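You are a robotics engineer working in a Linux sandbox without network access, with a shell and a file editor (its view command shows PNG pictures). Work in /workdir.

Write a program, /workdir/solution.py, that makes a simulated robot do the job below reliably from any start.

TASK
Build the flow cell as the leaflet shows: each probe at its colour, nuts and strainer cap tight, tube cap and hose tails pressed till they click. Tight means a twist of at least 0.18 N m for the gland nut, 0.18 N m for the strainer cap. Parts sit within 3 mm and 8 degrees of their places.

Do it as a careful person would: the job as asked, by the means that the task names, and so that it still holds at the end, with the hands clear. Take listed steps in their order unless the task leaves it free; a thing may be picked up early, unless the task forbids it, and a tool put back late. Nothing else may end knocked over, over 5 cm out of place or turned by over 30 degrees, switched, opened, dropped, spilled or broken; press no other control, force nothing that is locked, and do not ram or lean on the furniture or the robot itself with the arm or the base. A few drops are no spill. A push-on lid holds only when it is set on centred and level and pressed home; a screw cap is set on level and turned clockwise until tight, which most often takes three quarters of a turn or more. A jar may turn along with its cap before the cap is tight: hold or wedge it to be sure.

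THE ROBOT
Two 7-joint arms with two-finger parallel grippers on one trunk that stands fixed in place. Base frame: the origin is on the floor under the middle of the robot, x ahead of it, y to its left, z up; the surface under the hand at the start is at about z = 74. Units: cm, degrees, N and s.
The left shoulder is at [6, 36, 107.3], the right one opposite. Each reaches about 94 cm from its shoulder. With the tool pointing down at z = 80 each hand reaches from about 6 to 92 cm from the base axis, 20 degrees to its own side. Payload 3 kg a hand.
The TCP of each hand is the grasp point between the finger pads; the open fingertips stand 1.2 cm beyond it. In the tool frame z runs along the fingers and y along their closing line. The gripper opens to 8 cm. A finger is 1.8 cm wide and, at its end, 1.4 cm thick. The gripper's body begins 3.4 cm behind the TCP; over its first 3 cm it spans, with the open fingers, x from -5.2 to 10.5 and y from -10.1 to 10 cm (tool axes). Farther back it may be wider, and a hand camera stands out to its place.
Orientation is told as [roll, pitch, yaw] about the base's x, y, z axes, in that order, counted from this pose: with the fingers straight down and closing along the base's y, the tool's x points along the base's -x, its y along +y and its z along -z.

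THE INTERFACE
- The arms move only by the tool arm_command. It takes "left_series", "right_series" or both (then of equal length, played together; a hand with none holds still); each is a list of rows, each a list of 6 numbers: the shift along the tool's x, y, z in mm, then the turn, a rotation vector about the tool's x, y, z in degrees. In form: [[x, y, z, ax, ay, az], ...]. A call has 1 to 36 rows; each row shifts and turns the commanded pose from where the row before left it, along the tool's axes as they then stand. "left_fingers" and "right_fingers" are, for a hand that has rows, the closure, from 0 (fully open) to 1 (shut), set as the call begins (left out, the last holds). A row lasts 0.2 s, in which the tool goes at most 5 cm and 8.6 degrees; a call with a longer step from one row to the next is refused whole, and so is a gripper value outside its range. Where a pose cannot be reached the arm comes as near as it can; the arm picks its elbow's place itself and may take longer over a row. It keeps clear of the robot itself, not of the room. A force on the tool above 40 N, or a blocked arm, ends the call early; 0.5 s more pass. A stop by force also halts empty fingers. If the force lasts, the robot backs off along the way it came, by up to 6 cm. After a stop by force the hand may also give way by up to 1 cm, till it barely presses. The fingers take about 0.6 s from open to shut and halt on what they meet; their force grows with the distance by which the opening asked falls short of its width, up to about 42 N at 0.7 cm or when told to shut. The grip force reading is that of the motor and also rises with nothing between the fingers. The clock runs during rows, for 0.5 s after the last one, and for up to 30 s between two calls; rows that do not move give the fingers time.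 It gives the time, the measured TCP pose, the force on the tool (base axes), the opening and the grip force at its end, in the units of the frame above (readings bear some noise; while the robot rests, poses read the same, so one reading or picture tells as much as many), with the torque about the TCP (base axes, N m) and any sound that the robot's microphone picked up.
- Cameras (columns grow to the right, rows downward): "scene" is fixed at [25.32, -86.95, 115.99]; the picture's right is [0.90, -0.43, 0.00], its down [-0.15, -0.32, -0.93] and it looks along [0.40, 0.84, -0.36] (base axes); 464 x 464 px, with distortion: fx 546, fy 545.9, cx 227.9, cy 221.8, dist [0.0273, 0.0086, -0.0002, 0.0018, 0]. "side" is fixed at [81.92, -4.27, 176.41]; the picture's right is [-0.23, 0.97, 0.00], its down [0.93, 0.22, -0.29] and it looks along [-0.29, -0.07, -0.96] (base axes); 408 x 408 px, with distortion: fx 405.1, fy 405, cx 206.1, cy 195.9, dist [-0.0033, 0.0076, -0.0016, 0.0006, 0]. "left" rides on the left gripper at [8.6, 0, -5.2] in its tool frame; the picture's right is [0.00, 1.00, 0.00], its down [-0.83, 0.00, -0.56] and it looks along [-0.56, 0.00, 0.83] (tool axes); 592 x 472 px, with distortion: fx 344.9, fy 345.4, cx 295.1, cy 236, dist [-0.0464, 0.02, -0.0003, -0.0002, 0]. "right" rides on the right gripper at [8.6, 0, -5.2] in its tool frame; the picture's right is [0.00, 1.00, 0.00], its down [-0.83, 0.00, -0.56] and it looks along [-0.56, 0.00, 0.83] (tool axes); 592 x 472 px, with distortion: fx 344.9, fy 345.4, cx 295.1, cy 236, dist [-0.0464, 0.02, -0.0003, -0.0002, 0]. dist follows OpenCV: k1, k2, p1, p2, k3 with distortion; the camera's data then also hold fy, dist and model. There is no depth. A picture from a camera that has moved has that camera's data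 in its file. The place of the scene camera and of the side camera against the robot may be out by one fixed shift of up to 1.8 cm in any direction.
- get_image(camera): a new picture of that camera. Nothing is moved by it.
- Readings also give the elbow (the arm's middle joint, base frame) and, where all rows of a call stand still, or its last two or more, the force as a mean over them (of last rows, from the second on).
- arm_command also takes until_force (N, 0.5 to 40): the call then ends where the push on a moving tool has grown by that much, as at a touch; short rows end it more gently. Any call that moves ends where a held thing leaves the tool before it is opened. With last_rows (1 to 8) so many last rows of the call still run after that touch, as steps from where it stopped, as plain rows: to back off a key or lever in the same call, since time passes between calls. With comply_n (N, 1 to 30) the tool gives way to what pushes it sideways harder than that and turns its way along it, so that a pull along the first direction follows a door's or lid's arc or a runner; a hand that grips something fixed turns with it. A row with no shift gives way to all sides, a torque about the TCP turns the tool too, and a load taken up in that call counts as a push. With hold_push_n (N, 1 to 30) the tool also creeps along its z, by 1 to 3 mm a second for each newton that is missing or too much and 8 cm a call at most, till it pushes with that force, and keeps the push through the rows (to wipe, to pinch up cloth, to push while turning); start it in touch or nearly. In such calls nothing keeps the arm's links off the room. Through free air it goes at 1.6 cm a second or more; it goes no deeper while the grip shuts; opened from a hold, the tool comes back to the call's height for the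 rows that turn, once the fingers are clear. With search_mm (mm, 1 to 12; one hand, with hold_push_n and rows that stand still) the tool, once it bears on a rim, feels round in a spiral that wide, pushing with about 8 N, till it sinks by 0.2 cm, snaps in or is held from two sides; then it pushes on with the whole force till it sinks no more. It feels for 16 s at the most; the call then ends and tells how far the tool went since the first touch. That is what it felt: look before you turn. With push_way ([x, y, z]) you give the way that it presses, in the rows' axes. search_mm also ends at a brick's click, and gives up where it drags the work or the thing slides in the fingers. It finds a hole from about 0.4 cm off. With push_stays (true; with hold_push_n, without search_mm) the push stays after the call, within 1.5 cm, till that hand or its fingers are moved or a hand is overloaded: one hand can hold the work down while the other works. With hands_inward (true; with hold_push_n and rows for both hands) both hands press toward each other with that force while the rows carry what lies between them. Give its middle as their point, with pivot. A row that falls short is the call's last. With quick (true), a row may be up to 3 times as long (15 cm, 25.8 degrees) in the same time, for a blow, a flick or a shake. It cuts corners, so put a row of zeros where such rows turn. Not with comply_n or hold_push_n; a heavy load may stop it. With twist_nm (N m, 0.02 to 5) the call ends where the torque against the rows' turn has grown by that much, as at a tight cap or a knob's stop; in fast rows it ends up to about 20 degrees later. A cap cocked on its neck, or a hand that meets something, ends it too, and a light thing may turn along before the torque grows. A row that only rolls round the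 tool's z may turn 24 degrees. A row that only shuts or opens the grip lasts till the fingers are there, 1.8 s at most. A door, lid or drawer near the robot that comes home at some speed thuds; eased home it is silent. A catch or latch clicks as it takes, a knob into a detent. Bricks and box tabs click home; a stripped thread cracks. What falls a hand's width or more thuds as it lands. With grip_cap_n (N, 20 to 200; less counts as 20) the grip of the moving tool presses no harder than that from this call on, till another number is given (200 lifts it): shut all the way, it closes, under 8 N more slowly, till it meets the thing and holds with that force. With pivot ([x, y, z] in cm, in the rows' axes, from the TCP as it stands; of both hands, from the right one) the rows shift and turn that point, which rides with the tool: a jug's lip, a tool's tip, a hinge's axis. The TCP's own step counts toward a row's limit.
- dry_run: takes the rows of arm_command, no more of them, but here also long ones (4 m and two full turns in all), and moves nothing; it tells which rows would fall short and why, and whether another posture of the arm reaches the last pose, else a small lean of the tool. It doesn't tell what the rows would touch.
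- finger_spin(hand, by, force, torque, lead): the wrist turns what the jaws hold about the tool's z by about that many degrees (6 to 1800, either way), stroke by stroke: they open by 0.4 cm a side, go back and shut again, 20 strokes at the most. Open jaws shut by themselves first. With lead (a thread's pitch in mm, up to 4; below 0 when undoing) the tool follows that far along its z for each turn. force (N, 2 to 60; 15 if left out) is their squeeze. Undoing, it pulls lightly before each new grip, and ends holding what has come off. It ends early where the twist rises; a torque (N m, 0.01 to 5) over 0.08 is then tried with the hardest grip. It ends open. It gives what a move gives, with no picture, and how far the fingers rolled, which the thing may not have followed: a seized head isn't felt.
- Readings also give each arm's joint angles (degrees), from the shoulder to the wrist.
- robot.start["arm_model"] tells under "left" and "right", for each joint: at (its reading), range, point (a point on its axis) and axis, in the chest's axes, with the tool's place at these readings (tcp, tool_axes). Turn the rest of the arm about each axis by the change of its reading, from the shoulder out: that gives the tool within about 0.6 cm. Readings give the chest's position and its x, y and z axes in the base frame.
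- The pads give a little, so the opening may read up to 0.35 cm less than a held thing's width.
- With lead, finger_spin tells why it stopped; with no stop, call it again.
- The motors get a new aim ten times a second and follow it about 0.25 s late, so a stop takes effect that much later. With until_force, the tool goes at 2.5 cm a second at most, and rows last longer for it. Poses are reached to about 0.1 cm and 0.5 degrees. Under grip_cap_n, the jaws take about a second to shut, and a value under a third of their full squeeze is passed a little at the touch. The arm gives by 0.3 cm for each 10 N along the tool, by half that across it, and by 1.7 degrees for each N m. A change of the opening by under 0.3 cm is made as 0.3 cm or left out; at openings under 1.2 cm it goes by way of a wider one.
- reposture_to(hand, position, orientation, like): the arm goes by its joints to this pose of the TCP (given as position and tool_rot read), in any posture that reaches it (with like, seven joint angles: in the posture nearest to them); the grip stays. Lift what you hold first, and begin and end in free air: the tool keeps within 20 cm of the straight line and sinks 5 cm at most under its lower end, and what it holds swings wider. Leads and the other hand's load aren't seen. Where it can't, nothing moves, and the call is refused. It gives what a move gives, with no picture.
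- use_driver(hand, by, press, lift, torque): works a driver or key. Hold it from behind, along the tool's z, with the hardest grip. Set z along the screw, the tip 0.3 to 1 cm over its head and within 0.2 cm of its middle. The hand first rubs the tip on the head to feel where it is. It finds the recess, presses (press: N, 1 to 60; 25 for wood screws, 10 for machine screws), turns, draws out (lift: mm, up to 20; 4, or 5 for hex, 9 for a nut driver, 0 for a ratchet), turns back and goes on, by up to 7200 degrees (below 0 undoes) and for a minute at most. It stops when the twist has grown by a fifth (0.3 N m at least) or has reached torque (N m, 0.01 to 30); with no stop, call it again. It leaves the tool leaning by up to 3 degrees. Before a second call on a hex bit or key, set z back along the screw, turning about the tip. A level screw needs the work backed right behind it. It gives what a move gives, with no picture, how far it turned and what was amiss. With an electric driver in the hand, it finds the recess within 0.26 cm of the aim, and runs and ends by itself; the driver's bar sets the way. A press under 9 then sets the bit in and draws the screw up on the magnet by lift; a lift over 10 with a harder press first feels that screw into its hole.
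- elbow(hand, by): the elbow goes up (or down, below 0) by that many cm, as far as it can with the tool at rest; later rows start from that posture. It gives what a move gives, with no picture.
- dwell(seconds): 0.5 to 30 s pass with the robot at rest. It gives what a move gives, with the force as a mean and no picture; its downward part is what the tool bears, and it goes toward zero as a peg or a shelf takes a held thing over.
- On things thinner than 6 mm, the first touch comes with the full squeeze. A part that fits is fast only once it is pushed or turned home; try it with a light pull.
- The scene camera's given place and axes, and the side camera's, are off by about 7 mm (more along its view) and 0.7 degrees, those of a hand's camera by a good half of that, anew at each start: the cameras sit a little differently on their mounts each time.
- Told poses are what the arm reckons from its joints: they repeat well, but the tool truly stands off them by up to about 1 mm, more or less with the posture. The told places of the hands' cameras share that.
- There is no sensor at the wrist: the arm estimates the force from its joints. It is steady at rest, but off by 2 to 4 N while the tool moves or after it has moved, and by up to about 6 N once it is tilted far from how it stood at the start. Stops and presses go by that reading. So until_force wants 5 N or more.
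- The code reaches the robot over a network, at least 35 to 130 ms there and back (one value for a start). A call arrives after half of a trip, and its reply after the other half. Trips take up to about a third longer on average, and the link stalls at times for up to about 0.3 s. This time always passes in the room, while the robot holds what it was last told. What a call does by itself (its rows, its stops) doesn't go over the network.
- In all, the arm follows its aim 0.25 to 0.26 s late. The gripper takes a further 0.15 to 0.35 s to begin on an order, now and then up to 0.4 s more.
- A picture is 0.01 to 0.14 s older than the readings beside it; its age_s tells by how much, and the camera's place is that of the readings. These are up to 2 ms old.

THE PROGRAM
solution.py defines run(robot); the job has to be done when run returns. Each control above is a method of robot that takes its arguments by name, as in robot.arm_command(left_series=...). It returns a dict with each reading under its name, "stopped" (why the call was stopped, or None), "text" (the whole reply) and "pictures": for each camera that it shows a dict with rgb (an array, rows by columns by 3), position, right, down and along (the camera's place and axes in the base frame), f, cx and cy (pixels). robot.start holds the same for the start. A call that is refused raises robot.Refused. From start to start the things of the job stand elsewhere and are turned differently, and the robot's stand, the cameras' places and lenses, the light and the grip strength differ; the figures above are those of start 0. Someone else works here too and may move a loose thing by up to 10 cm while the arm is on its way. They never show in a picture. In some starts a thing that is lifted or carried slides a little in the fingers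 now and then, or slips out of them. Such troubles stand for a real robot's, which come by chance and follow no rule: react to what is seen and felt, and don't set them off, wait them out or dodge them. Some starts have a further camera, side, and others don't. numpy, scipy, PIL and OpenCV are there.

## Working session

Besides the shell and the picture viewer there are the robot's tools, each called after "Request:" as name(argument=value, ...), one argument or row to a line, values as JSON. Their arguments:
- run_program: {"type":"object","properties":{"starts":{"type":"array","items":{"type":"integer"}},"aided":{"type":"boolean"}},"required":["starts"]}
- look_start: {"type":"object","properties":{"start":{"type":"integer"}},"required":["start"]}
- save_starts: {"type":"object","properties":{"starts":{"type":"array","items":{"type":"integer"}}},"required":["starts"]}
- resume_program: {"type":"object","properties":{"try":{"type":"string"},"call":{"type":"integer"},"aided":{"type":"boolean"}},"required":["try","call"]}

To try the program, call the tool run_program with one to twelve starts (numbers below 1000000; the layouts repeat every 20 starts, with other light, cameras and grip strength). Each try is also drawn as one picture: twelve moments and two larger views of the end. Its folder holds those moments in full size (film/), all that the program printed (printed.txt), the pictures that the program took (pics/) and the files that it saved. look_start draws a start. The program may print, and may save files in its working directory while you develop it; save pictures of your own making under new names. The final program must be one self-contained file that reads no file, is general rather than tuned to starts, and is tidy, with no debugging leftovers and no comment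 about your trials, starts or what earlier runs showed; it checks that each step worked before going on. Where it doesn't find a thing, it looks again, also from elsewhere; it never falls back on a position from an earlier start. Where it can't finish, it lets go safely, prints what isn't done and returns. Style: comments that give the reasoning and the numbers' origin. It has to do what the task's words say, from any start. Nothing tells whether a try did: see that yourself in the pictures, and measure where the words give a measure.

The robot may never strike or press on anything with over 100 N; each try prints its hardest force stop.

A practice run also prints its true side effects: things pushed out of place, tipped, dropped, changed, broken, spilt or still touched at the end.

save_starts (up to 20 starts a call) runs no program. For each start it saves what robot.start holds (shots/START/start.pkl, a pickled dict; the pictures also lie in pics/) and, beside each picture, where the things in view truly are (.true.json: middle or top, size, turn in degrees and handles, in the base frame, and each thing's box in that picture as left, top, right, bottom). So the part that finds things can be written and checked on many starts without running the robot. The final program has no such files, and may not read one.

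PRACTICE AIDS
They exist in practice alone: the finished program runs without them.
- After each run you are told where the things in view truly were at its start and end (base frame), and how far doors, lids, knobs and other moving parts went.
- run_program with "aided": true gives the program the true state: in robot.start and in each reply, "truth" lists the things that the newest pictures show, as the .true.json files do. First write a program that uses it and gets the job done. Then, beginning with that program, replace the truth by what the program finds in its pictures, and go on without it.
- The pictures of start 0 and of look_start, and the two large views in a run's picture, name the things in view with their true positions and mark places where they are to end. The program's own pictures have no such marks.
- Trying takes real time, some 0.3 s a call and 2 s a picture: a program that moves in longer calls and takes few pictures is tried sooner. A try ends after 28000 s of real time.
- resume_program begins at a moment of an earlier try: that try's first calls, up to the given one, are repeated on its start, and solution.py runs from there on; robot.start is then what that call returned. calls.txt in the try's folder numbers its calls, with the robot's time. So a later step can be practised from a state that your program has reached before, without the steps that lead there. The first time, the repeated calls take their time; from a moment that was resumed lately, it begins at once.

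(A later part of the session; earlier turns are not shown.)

Request:
run_program(
  starts=[162,163,165,168,171,174,177,179],
  aided=true,
)

```text
start 162: the program ran to its end; ended at 2044 s after 1078 calls; force stops 0; side effects: none; picture: runs/017_start162/film.png
truly, at the start (base frame, cm): flow cell block middle [57.7, -5.5, 76.9], turned 171.0 degrees; probe seal middle [56.4, 19.1, 75.3], turned -65.0 degrees; acidity probe middle [67.2, 22.0, 78.9], turned -89.0 degrees; probe seal middle [56.4, 36.4, 74.8], turned 155.0 degrees; oxygen probe middle [67.3, 15.0, 78.9], turned -89.0 degrees; probe seal middle [51.3, 19.0, 75.3], turned 88.0 degrees; conductivity probe middle [67.1, 29.0, 78.9], turned -89.0 degrees; strainer screen middle [68.9, -35.1, 77.2], turned 12.0 degrees; sight tube middle [68.4, -39.2, 79.3], turned -86.0 degrees; meter float middle [57.3, -38.7, 75.4], turned -111.0 degrees; gland nut middle [61.7, 31.5, 75.8], turned -73.0 degrees; gland nut middle [60.6, 21.9, 75.8], turned -89.0 degrees; gland nut middle [61.9, 16.8, 75.8], turned -18.0 degrees; strainer cap middle [60.0, -33.1, 76.1], turned -50.0 degrees; tube cap middle [60.5, -44.7, 75.2], turned -163.0 degrees; hose tail middle [55.0, -24.5, 74.9], turned -85.0 degrees
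truly, at the end (base frame, cm): flow cell block middle [57.7, -5.6, 76.9], turned 171.0 degrees; probe seal middle [57.6, -6.6, 79.9], turned -22.0 degrees; acidity probe middle [63.5, -7.6, 80.9], turned -68.0 degrees; probe seal middle [51.7, -5.6, 79.9], turned -47.0 degrees; oxygen probe middle [57.6, -6.6, 80.9], turned 60.0 degrees; probe seal middle [63.5, -7.6, 79.9], turned 65.0 degrees; conductivity probe middle [51.7, -5.6, 80.9], turned -86.0 degrees; strainer screen middle [69.4, -8.6, 78.5], turned 105.0 degrees; sight tube middle [45.7, -4.7, 80.6], turned -8.0 degrees; meter float middle [45.6, -4.6, 79.3], turned -88.0 degrees; gland nut middle [57.6, -6.6, 80.6], turned -143.0 degrees; gland nut middle [63.5, -7.6, 80.6], turned -110.0 degrees; gland nut middle [51.6, -5.6, 80.6], turned -76.0 degrees; strainer cap middle [69.4, -8.5, 80.5], turned -44.0 degrees; tube cap middle [45.7, -4.7, 85.2], turned 127.0 degrees; hose tail middle [70.2, -3.6, 78.2], turned -101.0 degrees
OP red probe lift [62.7 41.3 86.7] t 931
At the red probe at probe port 3: the red probe slipped out of the left hand
## SEAT the nut at probe port 1 t 1001
## DROP nut lift [61.9 16.8 79.8] t 1013
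At the nut at probe port 1: the nut slipped out of the right hand
## SEAT the nut at probe port 2 t 1064
## DROP nut transit [60.4 20.4 90.5] t 1083
At the nut at probe port 2: the nut slipped out of the left hand
## DROP nut lift [62.1 16.7 81.8] t 1109
At the nut at probe port 2: the nut slipped out of the left hand
## SEAT the nut at probe port 3 t 1149
## DROP nut lift [61.9 16.7 81.7] t 1162
At the nut at probe port 3: the nut slipped out of the left hand
## SEAT the screen at the strainer port t 1203
## DROP screen lift [ 69.  -34.9  88.5] t 1222
At the screen at the strainer port: the screen slipped out of the right hand
## FORCED DRAG behind screen [ 66.6 -32.4  75.3] -> [ 64.6 -35.8  75.3]
## SEAT the strainer cap at the strainer port t 1364
## SEAT the sight tube at the sight port t 1395
## DROP sight tube lift [ 68.4 -39.2  91.7] t 1412
At the sight tube at the sight port: the sight tube slipped out of the right hand
## DROP sight tube lift [ 68.5 -39.1  93.6] t 1437
At the sight tube at the sight port: the sight tube slipped out of the right hand
## SEAT the float at the sight port t 1477
## DROP float transit [ 50.8 -19.7  89.6] t 1495
At the float at the sight port: the float slipped out of the right hand
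## FORCED DRAG top float [ 50.8 -19.7  75. ] -> [ 47.3 -17.7  75. ]
## SEAT the tube cap at the sight port t 1562
## DROP tube cap lift [ 60.6 -44.5  82.6] t 1578
At the tube cap at the sight port: the tube cap slipped out of the right hand
## FORCED DRAG behind tube cap [ 60.9 -44.6  75.3] -> [ 64.9 -44.6  75.3]
## DROP tube cap transit [ 60.6 -38.1  89. ] t 1630
At the tube cap at the sight port: the tube cap slipped out of the right hand
## SEAT the hose tail at the in port t 1704
## DROP hose tail lift [ 55.8 -24.2  84.4] t 1729
At the hose tail at the in port: the hose tail slipped out of the right hand
## DROP hose tail transit [ 56.5 -14.4  92.9] t 1774
At the hose tail at the in port: the hose tail slipped out of the left hand
## SEAT the hose tail at the out port t 1844
At the hose tail at the out port: the fingers shut to 0.0 cm, but the hose tail is 1.0 wide
## DROP hose tail lift [ 48.7 -21.4  84.5] t 1950
At the hose tail at the out port: the hose tail slipped out of the left hand
The flow cell is built.
sim 2044s calls 1078 cpu 359s

start 163: the program ran to its end; ended at 2321 s after 908 calls; force stops 0; side effects: none; picture: runs/017_start163/film.png
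truly, at the start (base frame, cm): flow cell block middle [70.0, -6.0, 76.9], turned -89.0 degrees; probe seal middle [68.7, 22.4, 75.3], turned -117.0 degrees; acidity probe middle [73.1, 23.0, 78.9], turned -90.0 degrees; probe seal middle [57.4, 36.2, 74.8], turned 26.0 degrees; oxygen probe middle [73.1, 16.0, 78.9], turned -90.0 degrees; probe seal middle [72.9, 36.4, 74.8], turned 141.0 degrees; conductivity probe middle [73.1, 30.0, 78.9], turned -90.0 degrees; strainer screen middle [74.7, -43.6, 77.2], turned -14.0 degrees; sight tube middle [75.0, -36.6, 79.3], turned -88.0 degrees; meter float middle [65.3, -31.0, 75.4], turned 23.0 degrees; gland nut middle [67.9, 31.4, 75.8], turned 73.0 degrees; gland nut middle [62.3, 25.2, 75.8], turned -19.0 degrees; gland nut middle [67.2, 14.5, 75.8], turned 144.0 degrees; strainer cap middle [71.7, -30.5, 76.1], turned 145.0 degrees; tube cap middle [68.6, -40.4, 75.2], turned -88.0 degrees; hose tail middle [61.4, -27.1, 75.4], turned 177.0 degrees
truly, at the end (base frame, cm): flow cell block middle [70.0, -6.0, 76.9], turned -89.0 degrees; probe seal middle [68.7, 22.4, 75.3], turned -117.0 degrees; acidity probe middle [70.9, -0.1, 80.9], turned -65.0 degrees; probe seal middle [72.2, 20.0, 75.4], turned 161.0 degrees; oxygen probe middle [71.0, -6.1, 80.2], turned -156.0 degrees; probe seal middle [70.8, -0.1, 79.9], turned 180.0 degrees; conductivity probe middle [48.0, 0.1, 78.4], turned -116.0 degrees; strainer screen middle [70.7, 6.0, 78.5], turned 179.0 degrees; sight tube middle [71.3, -18.0, 80.6], turned -78.0 degrees; meter float middle [71.2, -18.0, 79.3], turned 79.0 degrees; gland nut middle [71.1, -12.0, 80.6], turned -166.0 degrees; gland nut middle [70.8, 0.0, 80.6], turned -33.0 degrees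; gland nut middle [71.0, -6.0, 80.6], turned 136.0 degrees; strainer cap middle [70.7, 6.0, 80.5], turned -141.0 degrees; tube cap middle [71.3, -18.0, 85.2], turned -4.0 degrees; hose tail middle [61.5, -26.9, 75.5], turned 170.0 degrees
 at probe port 3: there is no room to take the seal
At the seal at probe port 3: there is no room to take the seal
## GIVEN UP the seal at probe port 3 seat time limit
## SEAT the blue probe at probe port 1 t 914
## SEAT the yellow probe at probe port 2 t 940
## DROP yellow probe lift [73.1 16.1 86.1] t 951
At the yellow probe at probe port 2: the yellow probe slipped out of the left hand
At the yellow probe at probe port 2: it is not to be seen in its place
At the yellow probe at probe port 2: it is not to be seen in its place
At the yellow probe at probe port 2: it is not to be seen in its place
## DROP yellow probe lift [70.9 -6.1 89.8] t 1197
At the yellow probe at probe port 2: the yellow probe slipped out of the right hand
At the yellow probe at probe port 2: it is not to be seen in its place
## GIVEN UP the yellow probe at probe port 2 seat time limit
## SEAT the red probe at probe port 3 t 1390
## DROP red probe descent [ 70.9 -11.9  90.5] t 1414
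At the red probe at probe port 3: the red probe slipped out of the left hand
At the red probe at probe port 3: it is not to be seen in its place
At the red probe at probe port 3: it is not to be seen in its place
At the red probe at probe port 3: it is not to be seen in its place
At the red probe at probe port 3: it is not to be seen in its place
## GIVEN UP the red probe at probe port 3 seat time limit
## SEAT the nut at probe port 1 t 1770
## SEAT the nut at probe port 2 t 1799
## SEAT the nut at probe port 3 t 1824
## DROP nut transit [69.1 15.7 90.2] t 1840
At the nut at probe port 3: the nut slipped out of the left hand
## SEAT the screen at the strainer port t 1968
## DROP screen transit [71.9 -6.3 92.3] t 1986
At the screen at the strainer port: the screen slipped out of the right hand
## SEAT the strainer cap at the strainer port t 2098
At the strainer cap at the strainer port: the strainer cap slipped out of the right hand
## SEAT the sight tube at the sight port t 2156
## DROP sight tube descent [ 71.4 -18.   89.7] t 2174
At the sight tube at the sight port: the sight tube slipped out of the right hand
## SEAT the float at the sight port t 2174
## SEAT the tube cap at the sight port t 2213
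## SEAT the hose tail at the in port t 2241
## SEAT the hose tail at the out port t 2295
## DROP hose tail lift [ 61.4 -27.4  78.9] t 2316
At the hose tail at the out port: the hose tail slipped out of the right hand
Stopping: dev time limit.
Not done: the hose tail at the out port
sim 2321s calls 908 cpu 891s

start 165: the program ran to its end; ended at 2054 s after 1117 calls; force stops 1, the hardest at 40 N; side effects: none; picture: runs/017_start165/film.png
truly, at the start (base frame, cm): flow cell block middle [57.0, -4.6, 76.9], turned 32.0 degrees; probe seal middle [50.0, 24.2, 74.8], turned 25.0 degrees; acidity probe middle [68.1, 28.0, 78.9], turned -90.0 degrees; probe seal middle [73.2, 27.8, 74.8], turned 40.0 degrees; oxygen probe middle [68.1, 21.0, 78.9], turned -90.0 degrees; probe seal middle [73.2, 15.9, 74.8], turned -91.0 degrees; conductivity probe middle [68.1, 35.0, 78.9], turned -90.0 degrees; strainer screen middle [66.5, -40.5, 77.2], turned -137.0 degrees; sight tube middle [65.6, -32.2, 79.3], turned -88.0 degrees; meter float middle [60.6, -43.4, 75.4], turned 179.0 degrees; gland nut middle [53.5, 43.3, 75.3], turned -46.0 degrees; gland nut middle [61.5, 30.0, 75.8], turned -172.0 degrees; gland nut middle [63.6, 21.3, 75.8], turned 134.0 degrees; strainer cap middle [59.8, -24.6, 76.1], turned -129.0 degrees; tube cap middle [59.1, -36.0, 75.2], turned -88.0 degrees; hose tail middle [52.1, -22.8, 75.4], turned -57.0 degrees
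truly, at the end (base frame, cm): flow cell block middle [57.0, -4.6, 76.9], turned 32.0 degrees; probe seal middle [56.4, -3.8, 79.9], turned -27.0 degrees; acidity probe middle [51.4, -7.1, 80.9], turned 112.0 degrees; probe seal middle [61.5, -0.6, 79.9], turned -13.0 degrees; oxygen probe middle [56.4, -3.8, 80.9], turned -118.0 degrees; probe seal middle [51.4, -7.0, 79.9], turned -143.0 degrees; conductivity probe middle [61.6, -0.6, 80.9], turned -129.0 degrees; strainer screen middle [46.4, -10.2, 78.5], turned -32.0 degrees; sight tube middle [66.6, 2.6, 80.6], turned 135.0 degrees; meter float middle [67.2, -7.3, 74.5], turned 157.0 degrees; gland nut middle [51.4, -7.0, 80.6], turned -89.0 degrees; gland nut middle [56.5, -3.8, 80.6], turned 168.0 degrees; gland nut middle [61.5, -0.6, 80.6], turned 77.0 degrees; strainer cap middle [46.3, -10.2, 80.5], turned -159.0 degrees; tube cap middle [66.6, 2.6, 85.2], turned -86.0 degrees; hose tail middle [49.0, -14.4, 78.2], turned -32.0 degrees
hand
## SEAT the nut at probe port 3 t 640
## SEAT the screen at the strainer port t 668
## DROP screen lift [ 66.5 -40.5  82.2] t 685
At the screen at the strainer port: the screen slipped out of the right hand
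## SEAT the strainer cap at the strainer port t 728
## DROP strainer cap lift [ 59.8 -24.6  80.3] t 742
At the strainer cap at the strainer port: the strainer cap slipped out of the right hand
## FORCED DRAG behind strainer cap [ 59.9 -24.6  76.2] -> [ 57.9 -28.1  76.2]
## DROP strainer cap transit [ 51.4 -16.9  90.6] t 793
At the strainer cap at the strainer port: the strainer cap slipped out of the right hand
## SEAT the sight tube at the sight port t 856
## DROP sight tube transit [ 66.1 -12.9  95.8] t 878
At the sight tube at the sight port: the sight tube slipped out of the right hand
At the sight tube at the sight port: the sight tube is no longer where it was
## DROP sight tube transit [60.5 -3.  98. ] t 1014
At the sight tube at the sight port: the sight tube slipped out of the left hand
At the sight tube at the sight port: the fingers shut to 0.0 cm, but the sight tube is 2.0 wide
At the sight tube at the sight port: the fingers shut to 0.0 cm, but the sight tube is 2.0 wide
## SEAT the float at the sight port t 1191
## DROP float transit [65.2 -8.8 89.9] t 1209
At the float at the sight port: the float slipped out of the right hand
At the float at the sight port: the fingers shut to 0.0 cm, but the float is 1.8 wide
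At the float at the sight port: the fingers shut to 0.1 cm, but the float is 1.8 wide
At the float at the sight port: the fingers shut to 0.0 cm, but the float is 1.8 wide
## GIVEN UP the float at the sight port seat time limit
## SEAT the tube cap at the sight port t 1580
## DROP tube cap transit [ 61.4 -24.3  89. ] t 1598
At the tube cap at the sight port: the tube cap slipped out of the right hand
At the tube cap at the sight port: the fingers shut to 0.0 cm, but the float is 1.8 wide
At the tube cap at the sight port: the tube cap slipped out of the left hand
## SEAT the hose tail at the in port t 1772
## DROP hose tail transit [ 56.7 -23.3  92.1] t 1791
At the hose tail at the in port: the hose tail slipped out of the right hand
## FORCED DRAG top hose tail [ 53.9 -22.4  75.4] -> [ 57.3 -24.4  75.4]
## DROP hose tail lift [ 53.6 -22.1  86.6] t 1872
At the hose tail at the in port: the hose tail slipped out of the right hand
## SEAT the hose tail at the out port t 1983
The flow cell is built.
sim 2054s calls 1117 cpu 480s

start 168: the program ran to its end; ended at 2315 s after 830 calls; force stops 0; side effects: fc probe0 on the floor; fc probe1 on the floor; fc probe2 on the floor; picture: runs/017_start168/film.png
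truly, at the start (base frame, cm): flow cell block middle [59.5, -4.6, 76.9], turned -143.0 degrees; probe seal middle [56.7, 28.1, 75.3], turned 74.0 degrees; acidity probe middle [67.5, 22.7, 78.9], turned -93.0 degrees; probe seal middle [51.9, 27.2, 75.3], turned 137.0 degrees; oxygen probe middle [67.2, 15.7, 78.9], turned -93.0 degrees; probe seal middle [56.2, 31.8, 75.3], turned 40.0 degrees; conductivity probe middle [67.9, 29.7, 78.9], turned -93.0 degrees; strainer screen middle [69.1, -32.8, 77.2], turned 81.0 degrees; sight tube middle [66.2, -36.7, 79.3], turned -97.0 degrees; meter float middle [51.0, -31.5, 75.4], turned -74.0 degrees; gland nut middle [61.3, 30.0, 75.8], turned -93.0 degrees; gland nut middle [60.9, 23.1, 75.8], turned -93.0 degrees; gland nut middle [59.3, 13.1, 75.8], turned 25.0 degrees; strainer cap middle [60.9, -29.0, 76.1], turned -17.0 degrees; tube cap middle [57.6, -40.2, 75.2], turned -131.0 degrees; hose tail middle [52.5, -23.8, 75.5], turned -45.0 degrees
truly, at the end (base frame, cm): flow cell block middle [59.5, -4.6, 76.9], turned -143.0 degrees; probe seal middle [55.3, -9.0, 79.9], turned 47.0 degrees; acidity probe middle [40.5, -12.6, 1.0], turned -116.0 degrees; probe seal middle [64.8, -1.8, 79.9], turned 106.0 degrees; oxygen probe middle [25.7, 11.5, 1.0], turned 38.0 degrees; probe seal middle [60.1, -5.4, 79.9], turned -175.0 degrees; conductivity probe middle [29.2, 4.1, 1.0], turned 95.0 degrees; strainer screen middle [81.4, -20.3, 74.9], turned -2.0 degrees; sight tube middle [66.2, -36.7, 79.3], turned -97.0 degrees; meter float middle [51.0, -31.5, 75.4], turned -74.0 degrees; gland nut middle [60.2, -5.2, 82.3], turned 16.0 degrees; gland nut middle [64.9, -1.8, 80.6], turned -115.0 degrees; gland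 nut middle [60.2, -5.4, 79.7], turned 65.0 degrees; strainer cap middle [60.9, -29.0, 76.1], turned -17.0 degrees; tube cap middle [57.6, -40.2, 75.2], turned -131.0 degrees; hose tail middle [52.5, -23.8, 75.5], turned -46.0 degrees
P red probe transit [56.5 -4.9 94.6] t 1034
At the red probe at probe port 3: the red probe slipped out of the left hand
## GIVEN UP the red probe at probe port 3 no red probe is to be seen on the bench
## SEAT the nut at probe port 1 t 1232
## FORCED DRAG top nut [61.1 23.2 75.9] -> [57.6 21.2 75.9]
## DROP nut transit [62.7 18.3 90.2] t 1276
At the nut at probe port 1: the nut slipped out of the left hand
## SEAT the nut at probe port 2 t 1312
## DROP nut transit [59.8  2.2 90.2] t 1328
At the nut at probe port 2: the nut slipped out of the left hand
## DROP nut lift [60.   2.1 85.5] t 1359
At the nut at probe port 2: the nut slipped out of the right hand
At the nut at probe port 2: it is not to be seen in its place
At the nut at probe port 2: it sticks 1.3 cm short of its seat
## SEAT the nut at probe port 3 t 1548
At the nut at probe port 3: the nut is no longer where it was
## DROP nut lift [60.2 -5.2 86. ] t 1651
At the nut at probe port 3: the nut slipped out of the right hand
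At the nut at probe port 3: the nut is no longer where it was
At the nut at probe port 3: the nut is no longer where it was
At the nut at probe port 3: the nut is no longer where it was
At the nut at probe port 3: the fingers shut to 1.7 cm, but the nut is 3.2 wide
At the nut at probe port 3: the nut is no longer where it was
At the nut at probe port 3: the nut is no longer where it was
At the nut at probe port 3: the nut is no longer where it was
At the nut at probe port 3: the nut is no longer where it was
At the nut at probe port 3: the nut is no longer where it was
## GIVEN UP the nut at probe port 3 seat time limit
## SEAT the screen at the strainer port t 1906
## DROP screen transit [ 69.4 -21.1  92.5] t 1930
At the screen at the strainer port: the screen slipped out of the right hand
## DROP screen transit [62.5 -3.5 97.3] t 1964
At the screen at the strainer port: the screen slipped out of the right hand
## FORCED DRAG top screen [65.4  6.4 76.3] -> [63.4  9.8 76.3]
At the screen at the strainer port: the screen is no longer where it was
At the screen at the strainer port: the screen is no longer where it was
At the screen at the strainer port: the screen is no longer where it was
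Stopping: dev time limit.
Not done: the screen at the strainer port; the strainer cap at the strainer port; the sight tube at the sight port; the float at the sight port; the tube cap at the sight port; the hose tail at the in port; the hose tail at the out port
sim 2315s calls 830 cpu 1052s

start 171: the program ran to its end; ended at 1269 s after 738 calls; force stops 0; side effects: none; picture: runs/017_start171/film.png
truly, at the start (base frame, cm): flow cell block middle [53.8, -6.8, 76.9], turned -108.0 degrees; probe seal middle [73.4, 10.1, 74.8], turned -60.0 degrees; acidity probe middle [68.1, 23.0, 78.9], turned -90.0 degrees; probe seal middle [50.3, 36.2, 74.8], turned -130.0 degrees; oxygen probe middle [68.1, 16.0, 78.9], turned -90.0 degrees; probe seal middle [70.8, 19.3, 75.3], turned 102.0 degrees; conductivity probe middle [68.1, 30.0, 78.9], turned -90.0 degrees; strainer screen middle [67.0, -43.7, 77.2], turned 64.0 degrees; sight tube middle [68.1, -37.0, 79.3], turned -90.0 degrees; meter float middle [73.4, -24.5, 74.9], turned -56.0 degrees; gland nut middle [56.7, 32.3, 75.8], turned -4.0 degrees; gland nut middle [58.6, 22.3, 75.8], turned 123.0 degrees; gland nut middle [59.7, 15.0, 75.8], turned -169.0 degrees; strainer cap middle [65.9, -30.4, 76.1], turned 156.0 degrees; tube cap middle [61.5, -45.3, 75.2], turned -74.0 degrees; hose tail middle [54.0, -28.4, 75.4], turned 131.0 degrees
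truly, at the end (base frame, cm): flow cell block middle [53.8, -6.8, 76.9], turned -108.0 degrees; acidity probe middle [56.6, -1.4, 80.9], turned -83.0 degrees; probe seal middle [54.8, -7.1, 79.9], turned -130.0 degrees; oxygen probe middle [54.8, -7.1, 80.9], turned 173.0 degrees; probe seal middle [52.9, -12.8, 79.9], turned 28.0 degrees; conductivity probe middle [52.9, -12.8, 80.9], turned -3.0 degrees; strainer screen middle [58.5, 4.3, 78.5], turned 72.0 degrees; sight tube middle [51.0, -18.5, 80.6], turned -30.0 degrees; meter float middle [51.0, -18.5, 79.3], turned 170.0 degrees; gland nut middle [54.7, -7.1, 80.6], turned -83.0 degrees; gland nut middle [52.9, -12.8, 80.6], turned 142.0 degrees; gland nut middle [56.6, -1.4, 80.6], turned 175.0 degrees; strainer cap middle [58.5, 4.3, 80.5], turned -114.0 degrees; tube cap middle [51.0, -18.5, 85.2], turned 31.0 degrees; hose tail middle [46.2, -16.9, 78.2], turned 176.0 degrees; hose tail middle [53.8, 5.9, 78.2], turned -172.0 degrees
 3 t 177
## SEAT the blue probe at probe port 1 t 203
## DROP blue probe lift [67.9 22.9 92.2] t 218
At the blue probe at probe port 1: the blue probe slipped out of the left hand
## SEAT the yellow probe at probe port 2 t 256
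## DROP yellow probe transit [62.4  6.  94.2] t 272
At the yellow probe at probe port 2: the yellow probe slipped out of the left hand
## SEAT the red probe at probe port 3 t 379
## DROP red probe lift [68.  29.9 90.2] t 394
At the red probe at probe port 3: the red probe slipped out of the left hand
## DROP red probe transit [60.  11.8 95.8] t 428
At the red probe at probe port 3: the red probe slipped out of the left hand
## FORCED DRAG top red probe [68.9  6.3 75.1] -> [70.9  2.8 75.1]
## SEAT the nut at probe port 1 t 527
## DROP nut lift [58.5 22.2 85.8] t 540
At the nut at probe port 1: the nut slipped out of the left hand
## SEAT the nut at probe port 2 t 583
## DROP nut transit [57.7 14.9 90.1] t 599
At the nut at probe port 2: the nut slipped out of the left hand
## DROP nut lift [57.9 17.  79.6] t 626
At the nut at probe port 2: the nut slipped out of the left hand
## SEAT the nut at probe port 3 t 668
## SEAT the screen at the strainer port t 695
## SEAT the strainer cap at the strainer port t 725
## DROP strainer cap lift [ 65.7 -30.4  80.3] t 738
At the strainer cap at the strainer port: the strainer cap slipped out of the right hand
## SEAT the sight tube at the sight port t 779
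## DROP sight tube lift [ 68.  -37.1  87.5] t 795
At the sight tube at the sight port: the sight tube slipped out of the right hand
## SEAT the float at the sight port t 866
## DROP float transit [ 58.3 -20.6  89.7] t 882
At the float at the sight port: the float slipped out of the right hand
## SEAT the tube cap at the sight port t 948
## DROP tube cap lift [ 61.3 -45.3  78.8] t 966
At the tube cap at the sight port: the tube cap slipped out of the right hand
## SEAT the hose tail at the in port t 1012
## DROP hose tail lift [72.5 -9.5 80. ] t 1028
At the hose tail at the in port: the hose tail slipped out of the right hand
## DROP hose tail transit [ 58.6 -12.5  95.9] t 1063
At the hose tail at the in port: the hose tail slipped out of the right hand
## FORCED DRAG behind hose tail [ 71.7 -20.9  74.8] -> [ 69.7 -17.4  74.8]
## SEAT the hose tail at the out port t 1159
## DROP hose tail lift [72.6 -9.6 82.3] t 1185
At the hose tail at the out port: the hose tail slipped out of the right hand
The flow cell is built.
sim 1269s calls 738 cpu 181s

start 174: the program ran to its end; ended at 1912 s after 982 calls; force stops 0; side effects: fc probe2 on the floor; picture: runs/017_start174/film.png
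truly, at the start (base frame, cm): flow cell block middle [61.1, -5.9, 76.9], turned -133.0 degrees; probe seal middle [49.8, 27.1, 74.8], turned -175.0 degrees; acidity probe middle [69.5, 23.2, 78.9], turned -88.0 degrees; probe seal middle [57.9, 30.5, 75.3], turned -94.0 degrees; oxygen probe middle [69.7, 16.2, 78.9], turned -88.0 degrees; probe seal middle [51.6, 17.2, 74.8], turned 83.0 degrees; conductivity probe middle [69.4, 30.2, 78.9], turned -88.0 degrees; strainer screen middle [68.6, -42.8, 77.2], turned 98.0 degrees; sight tube middle [67.8, -38.9, 79.3], turned -104.0 degrees; meter float middle [70.5, -35.9, 75.4], turned 149.0 degrees; gland nut middle [63.4, 31.3, 75.8], turned 101.0 degrees; gland nut middle [62.9, 23.1, 75.8], turned -88.0 degrees; gland nut middle [63.1, 16.1, 75.8], turned -88.0 degrees; strainer cap middle [58.8, -34.8, 76.1], turned 127.0 degrees; tube cap middle [63.1, -43.2, 75.2], turned 150.0 degrees; hose tail middle [50.0, -23.9, 74.9], turned -82.0 degrees
truly, at the end (base frame, cm): flow cell block middle [61.1, -5.9, 76.9], turned -133.0 degrees; probe seal middle [66.0, -2.2, 79.9], turned 170.0 degrees; acidity probe middle [74.5, 43.8, 75.0], turned -146.0 degrees; probe seal middle [57.7, -10.9, 79.9], turned -165.0 degrees; oxygen probe middle [61.9, -6.5, 80.9], turned -35.0 degrees; probe seal middle [61.9, -6.5, 79.9], turned 77.0 degrees; conductivity probe middle [0.7, 75.8, 1.0], turned -24.0 degrees; strainer screen middle [70.0, 2.2, 78.5], turned -112.0 degrees; sight tube middle [53.7, -15.3, 80.6], turned -109.0 degrees; meter float middle [53.7, -15.4, 79.3], turned -101.0 degrees; gland nut middle [57.8, -11.0, 80.6], turned 25.0 degrees; gland nut middle [61.9, -6.6, 80.6], turned -120.0 degrees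; gland nut middle [66.0, -2.2, 80.6], turned -119.0 degrees; strainer cap middle [70.0, 2.2, 80.5], turned -173.0 degrees; tube cap middle [53.7, -15.3, 85.2], turned -143.0 degrees; hose tail middle [66.4, 5.6, 78.2], turned -33.0 degrees
hand
## SEAT the blue probe at probe port 1 t 479
## DROP blue probe lift [69.4 23.3 84. ] t 491
At the blue probe at probe port 1: the blue probe slipped out of the left hand
## GIVEN UP the blue probe at probe port 1 no blue probe is to be seen on the bench
## SEAT the yellow probe at probe port 2 t 939
## DROP yellow probe transit [67.1  8.7 94.3] t 960
At the yellow probe at probe port 2: the yellow probe slipped out of the left hand
## SEAT the red probe at probe port 3 t 1029
## DROP red probe transit [64.  11.6 94.2] t 1049
At the red probe at probe port 3: the red probe slipped out of the left hand
## DROP red probe transit [61.5  6.8 92.8] t 1084
At the red probe at probe port 3: the red probe slipped out of the left hand
## DROP red probe transit [62.1  6.8 92. ] t 1117
At the red probe at probe port 3: the red probe slipped out of the left hand
## GIVEN UP the red probe at probe port 3 no red probe is to be seen on the bench
## SEAT the nut at probe port 1 t 1277
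## SEAT the nut at probe port 2 t 1304
## DROP nut lift [63.4 31.4 79.6] t 1320
At the nut at probe port 2: the nut slipped out of the left hand
## SEAT the nut at probe port 3 t 1360
## DROP nut lift [63.4 31.3 79.6] t 1372
At the nut at probe port 3: the nut slipped out of the left hand
## SEAT the screen at the strainer port t 1410
## DROP screen lift [ 68.6 -42.8  82.3] t 1428
At the screen at the strainer port: the screen slipped out of the right hand
## SEAT the strainer cap at the strainer port t 1471
## DROP strainer cap lift [ 58.7 -34.8  86.4] t 1485
At the strainer cap at the strainer port: the strainer cap slipped out of the right hand
## SEAT the sight tube at the sight port t 1522
## DROP sight tube lift [ 67.7 -38.8  87.5] t 1536
At the sight tube at the sight port: the sight tube slipped out of the right hand
## SEAT the float at the sight port t 1572
## DROP float lift [ 70.4 -35.8  83.2] t 1585
At the float at the sight port: the float slipped out of the right hand
## FORCED DRAG behind float [ 68.8 -35.8  75.2] -> [ 66.8 -32.3  75.2]
## SEAT the tube cap at the sight port t 1696
## DROP tube cap lift [ 63.  -43.   80.6] t 1710
At the tube cap at the sight port: the tube cap slipped out of the right hand
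## SEAT the hose tail at the in port t 1752
## DROP hose tail lift [ 49.1 -23.9  84.2] t 1770
At the hose tail at the in port: the hose tail slipped out of the right hand
## SEAT the hose tail at the out port t 1844
The flow cell is built.
sim 1912s calls 982 cpu 441s

start 177: the program ran to its end; ended at 1804 s after 951 calls; force stops 0; side effects: none; picture: runs/017_start177/film.png
truly, at the start (base frame, cm): flow cell block middle [58.4, -0.5, 76.9], turned 3.0 degrees; probe seal middle [50.3, 33.2, 74.8], turned 136.0 degrees; acidity probe middle [67.9, 21.4, 78.9], turned -92.0 degrees; probe seal middle [56.7, 36.5, 74.8], turned -44.0 degrees; oxygen probe middle [67.7, 14.4, 78.9], turned -92.0 degrees; probe seal middle [53.4, 19.1, 75.3], turned -80.0 degrees; conductivity probe middle [68.2, 28.4, 78.9], turned -92.0 degrees; strainer screen middle [50.2, -23.5, 76.7], turned 136.0 degrees; sight tube middle [68.9, -38.3, 79.3], turned -91.0 degrees; meter float middle [66.5, -46.0, 75.4], turned -135.0 degrees; gland nut middle [58.2, 30.0, 75.8], turned -46.0 degrees; gland nut middle [59.7, 22.9, 75.8], turned -33.0 degrees; gland nut middle [57.1, 12.8, 75.8], turned 109.0 degrees; strainer cap middle [64.0, -32.4, 76.1], turned -61.0 degrees; tube cap middle [60.3, -47.6, 75.2], turned 82.0 degrees; hose tail middle [56.7, -27.9, 75.4], turned -83.0 degrees
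truly, at the end (base frame, cm): flow cell block middle [58.4, -0.5, 76.9], turned 2.0 degrees; probe seal middle [58.4, 0.4, 79.9], turned -165.0 degrees; acidity probe middle [52.3, 0.2, 80.9], turned 0.0 degrees; probe seal middle [64.3, 0.8, 79.9], turned -63.0 degrees; oxygen probe middle [58.4, 0.5, 80.9], turned -123.0 degrees; probe seal middle [52.4, 0.2, 79.9], turned -104.0 degrees; conductivity probe middle [64.4, 0.8, 80.9], turned -101.0 degrees; strainer screen middle [46.3, 0.0, 78.5], turned 167.0 degrees; sight tube middle [70.4, 1.0, 80.6], turned -25.0 degrees; meter float middle [70.4, 0.9, 79.3], turned -159.0 degrees; gland nut middle [64.3, 0.7, 80.6], turned -68.0 degrees; gland nut middle [58.3, 0.5, 80.6], turned -63.0 degrees; gland nut middle [52.4, 0.2, 80.6], turned -168.0 degrees; strainer cap middle [46.4, -0.1, 80.5], turned -116.0 degrees; tube cap middle [70.4, 1.0, 85.2], turned 45.0 degrees; hose tail middle [46.6, -5.0, 78.2], turned -89.0 degrees
e blue probe slipped out of the left hand
## FORCED DRAG top blue probe [60.9  6.6 75.1] -> [60.9 10.6 75.1]
At the blue probe at probe port 1: the blue probe cannot be taken from this side
## SEAT the yellow probe at probe port 2 t 756
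## SEAT the red probe at probe port 3 t 785
## DROP red probe transit [67.1 20.5 94.3] t 800
At the red probe at probe port 3: the red probe slipped out of the left hand
## DROP red probe lift [65.9 17.7 84.7] t 829
At the red probe at probe port 3: the red probe slipped out of the left hand
## SEAT the nut at probe port 1 t 893
## DROP nut lift [57.3 12.8 83.7] t 905
At the nut at probe port 1: the nut slipped out of the right hand
## DROP nut lift [57.2 12.8 79.7] t 931
At the nut at probe port 1: the nut slipped out of the right hand
## SEAT the nut at probe port 2 t 980
## DROP nut transit [58.5  4.1 90.3] t 1003
At the nut at probe port 2: the nut slipped out of the left hand
## SEAT the nut at probe port 3 t 1042
At the nut at probe port 3: the nut is no longer where it was
## DROP nut transit [63.   4.7 93.7] t 1090
At the nut at probe port 3: the nut slipped out of the left hand
At the nut at probe port 3: the nut is no longer where it was
## SEAT the screen at the strainer port t 1196
## SEAT the strainer cap at the strainer port t 1222
## DROP strainer cap transit [50.5 -7.3 90.6] t 1243
At the strainer cap at the strainer port: the strainer cap slipped out of the right hand
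## FORCED DRAG behind strainer cap [ 50.7 -10.9  75.8] -> [ 54.2 -12.9  75.8]
## SEAT the sight tube at the sight port t 1354
## DROP sight tube transit [ 69.7 -18.6  95.7] t 1372
At the sight tube at the sight port: the sight tube slipped out of the right hand
## SEAT the float at the sight port t 1436
## DROP float transit [ 67.6 -34.2  89.3] t 1457
At the float at the sight port: the float slipped out of the right hand
## DROP float lift [ 67.7 -34.8  79.1] t 1480
At the float at the sight port: the float slipped out of the right hand
## SEAT the tube cap at the sight port t 1520
## SEAT the hose tail at the in port t 1549
## DROP hose tail transit [59.9 -8.5 96. ] t 1571
At the hose tail at the in port: the hose tail slipped out of the right hand
## SEAT the hose tail at the out port t 1640
## DROP hose tail lift [ 49.7 -40.5  84.5] t 1668
At the hose tail at the out port: the hose tail slipped out of the right hand
## FORCED DRAG top hose tail [ 55.6 -40.9  75.5] -> [ 59.6 -40.9  75.5]
The flow cell is built.
sim 1804s calls 951 cpu 450s

start 179: the program ran to its end; ended at 1366 s after 775 calls; force stops 0; side effects: none; picture: runs/017_start179/film.png
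truly, at the start (base frame, cm): flow cell block middle [65.3, 3.3, 76.9], turned -105.0 degrees; probe seal middle [49.5, 40.6, 74.8], turned 56.0 degrees; acidity probe middle [68.1, 33.0, 78.9], turned -90.0 degrees; probe seal middle [48.3, 22.4, 74.8], turned 76.0 degrees; oxygen probe middle [68.1, 26.0, 78.9], turned -90.0 degrees; probe seal middle [73.4, 31.2, 74.8], turned -119.0 degrees; conductivity probe middle [68.1, 40.0, 78.9], turned -90.0 degrees; strainer screen middle [60.1, -32.8, 77.2], turned -19.0 degrees; sight tube middle [68.9, -27.5, 79.3], turned -88.0 degrees; meter float middle [69.2, -34.4, 75.4], turned -44.0 degrees; gland nut middle [58.5, 39.0, 75.8], turned -7.0 degrees; gland nut middle [61.5, 33.0, 75.8], turned -90.0 degrees; gland nut middle [61.9, 27.6, 75.8], turned -154.0 degrees; strainer cap middle [59.5, -24.5, 76.1], turned 177.0 degrees; tube cap middle [64.3, -36.7, 75.2], turned 92.0 degrees; hose tail middle [57.6, -18.6, 75.4], turned 126.0 degrees
truly, at the end (base frame, cm): flow cell block middle [65.2, 3.3, 76.9], turned -105.0 degrees; probe seal middle [67.8, 8.8, 79.9], turned 15.0 degrees; acidity probe middle [67.8, 8.8, 80.9], turned -114.0 degrees; probe seal middle [64.7, -2.8, 79.9], turned 129.0 degrees; oxygen probe middle [66.2, 3.1, 80.9], turned -154.0 degrees; probe seal middle [66.2, 3.1, 79.9], turned -171.0 degrees; conductivity probe middle [64.7, -2.8, 80.9], turned -117.0 degrees; strainer screen middle [69.3, 14.7, 78.5], turned -65.0 degrees; sight tube middle [63.2, -8.6, 80.6], turned 3.0 degrees; meter float middle [63.2, -8.7, 79.3], turned 23.0 degrees; gland nut middle [64.7, -2.7, 80.6], turned -15.0 degrees; gland nut middle [66.2, 3.1, 80.6], turned -114.0 degrees; gland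 nut middle [67.7, 8.9, 80.6], turned -170.0 degrees; strainer cap middle [69.3, 14.7, 80.5], turned 76.0 degrees; tube cap middle [63.2, -8.6, 85.2], turned 107.0 degrees; hose tail middle [58.3, -7.3, 78.2], turned -125.0 degrees
e seal at probe port 2 t 182
## SEAT the seal at probe port 3 t 209
## DROP seal transit [48.1  5.3 89. ] t 240
At the seal at probe port 3: the seal slipped out of the right hand
## DROP seal lift [48.5  7.9 78.6] t 262
At the seal at probe port 3: the seal slipped out of the right hand
## SEAT the blue probe at probe port 1 t 297
## SEAT the yellow probe at probe port 2 t 326
## DROP yellow probe transit [67.5 18.4 94.4] t 340
At the yellow probe at probe port 2: the yellow probe slipped out of the left hand
## FORCED DRAG top yellow probe [74.3 17.4 75. ] -> [76.3 20.9 75. ]
## SEAT the red probe at probe port 3 t 431
## DROP red probe transit [65.9 12.7 94.2] t 450
At the red probe at probe port 3: the red probe slipped out of the left hand
At the red probe at probe port 3: the red probe is no longer where it was
## SEAT the nut at probe port 1 t 570
## DROP nut lift [58.6 39.  85.7] t 584
At the nut at probe port 1: the nut slipped out of the left hand
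## SEAT the nut at probe port 2 t 624
## SEAT the nut at probe port 3 t 649
## SEAT the screen at the strainer port t 678
## DROP screen transit [ 62.3 -21.   92.8] t 700
At the screen at the strainer port: the screen slipped out of the right hand
## SEAT the strainer cap at the strainer port t 737
## DROP strainer cap transit [63.3 -8.8 90.7] t 754
At the strainer cap at the strainer port: the strainer cap slipped out of the right hand
## DROP strainer cap transit [66.5 11.  93.5] t 812
At the strainer cap at the strainer port: the strainer cap slipped out of the left hand
## DROP strainer cap lift [61.5 20.  84.3] t 841
At the strainer cap at the strainer port: the strainer cap slipped out of the left hand
## FORCED DRAG behind strainer cap [52.6 23.1 76.2] -> [49.1 21.1 76.2]
## SEAT the sight tube at the sight port t 954
## DROP sight tube transit [ 66.7 -20.4  95.8] t 975
At the sight tube at the sight port: the sight tube slipped out of the right hand
## SEAT the float at the sight port t 1012
## SEAT the tube cap at the sight port t 1038
## SEAT the hose tail at the in port t 1064
## DROP hose tail transit [ 61.4 -12.7  93.8] t 1087
At the hose tail at the in port: the hose tail slipped out of the right hand
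## SEAT the hose tail at the out port t 1160
## DROP hose tail transit [58.6 -6.5 92.1] t 1257
At the hose tail at the out port: the hose tail slipped out of the left hand
At the hose tail at the out port: it is not to be seen in its place
The flow cell is built.
sim 1366s calls 775 cpu 222s
```

```bash
cd /workdir; for s in 162 163 165 168 171 174 177 179; do echo "== $s drops $(grep -c '## DROP' runs/017_start$s/printed.txt) given up $(grep -c 'GIVEN' runs/017_start$s/printed.txt)"; done; cat runs/017_start163/printed.txt | cut -c1-150 | head -60
```

```text
== 162 drops 23 given up 0
== 163 drops 10 given up 4
== 165 drops 17 given up 1
== 168 drops 12 given up 4
== 171 drops 15 given up 0
== 174 drops 17 given up 2
== 177 drops 19 given up 0
== 179 drops 14 given up 0
## SEAT the seal at probe port 1 t 67
At the seal at probe port 1: the seal is no longer where it was
## DROP seal lift [63.7 38.7 82.9] t 126
At the seal at probe port 1: the seal slipped out of the left hand
## FORCED DRAG behind seal [63.8 38.6 74.9] -> [63.8 42.6 74.9]
## DROP seal transit [68.9 11.4 89.1] t 180
At the seal at probe port 1: the seal slipped out of the left hand
## FORCED DRAG top seal [70.1 20.8 75.4] -> [70.1 24.8 75.4]
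## SEAT the seal at probe port 2 t 257
## DROP blue probe lift [73.  23.1 92.3] t 284
At the seal at probe port 2: the blue probe slipped out of the left hand
At the seal at probe port 2: there is no room to take the seal
At the seal at probe port 2: there is no room to take the seal
At the seal at probe port 2: there is no room to take the seal
At the seal at probe port 2: there is no room to take the seal
At the seal at probe port 2: there is no room to take the seal
At the seal at probe port 2: there is no room to take the seal
At the seal at probe port 2: there is no room to take the seal
At the seal at probe port 2: there is no room to take the seal
At the seal at probe port 2: there is no room to take the seal
At the seal at probe port 2: there is no room to take the seal
## GIVEN UP the seal at probe port 2 seat time limit
## SEAT the seal at probe port 3 t 620
At the seal at probe port 3: there is no room to take the seal
At the seal at probe port 3: there is no room to take the seal
At the seal at probe port 3: there is no room to take the seal
At the seal at probe port 3: there is no room to take the seal
At the seal at probe port 3: there is no room to take the seal
At the seal at probe port 3: there is no room to take the seal
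At the seal at probe port 3: there is no room to take the seal
At the seal at probe port 3: there is no room to take the seal
At the seal at probe port 3: there is no room to take the seal
## GIVEN UP the seal at probe port 3 seat time limit
## SEAT the blue probe at probe port 1 t 914
## SEAT the yellow probe at probe port 2 t 940
## DROP yellow probe lift [73.1 16.1 86.1] t 951
At the yellow probe at probe port 2: the yellow probe slipped out of the left hand
At the yellow probe at probe port 2: it is not to be seen in its place
At the yellow probe at probe port 2: it is not to be seen in its place
At the yellow probe at probe port 2: it is not to be seen in its place
## DROP yellow probe lift [70.9 -6.1 89.8] t 1197
At the yellow probe at probe port 2: the yellow probe slipped out of the right hand
At the yellow probe at probe port 2: it is not to be seen in its place
## GIVEN UP the yellow probe at probe port 2 seat time limit
## SEAT the red probe at probe port 3 t 1390
## DROP red probe descent [ 70.9 -11.9  90.5] t 1414
At the red probe at probe port 3: the red probe slipped out of the left hand
At the red probe at probe port 3: it is not to be seen in its place
At the red probe at probe port 3: it is not to be seen in its place
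At the red probe at probe port 3: it is not to be seen in its place
At the red probe at probe port 3: it is not to be seen in its place
## GIVEN UP the red probe at probe port 3 seat time limit
## SEAT the nut at probe port 1 t 1770
## SEAT the nut at probe port 2 t 1799
## SEAT the nut at probe port 3 t 1824
## DROP nut transit [69.1 15.7 90.2] t 1840
At the nut at probe port 3: the nut slipped out of the left hand
## SEAT the screen at the strainer port t 1968
## DROP screen transit [71.9 -6.3 92.3] t 1986
At the screen at the strainer port: the screen slipped out of the right hand
```

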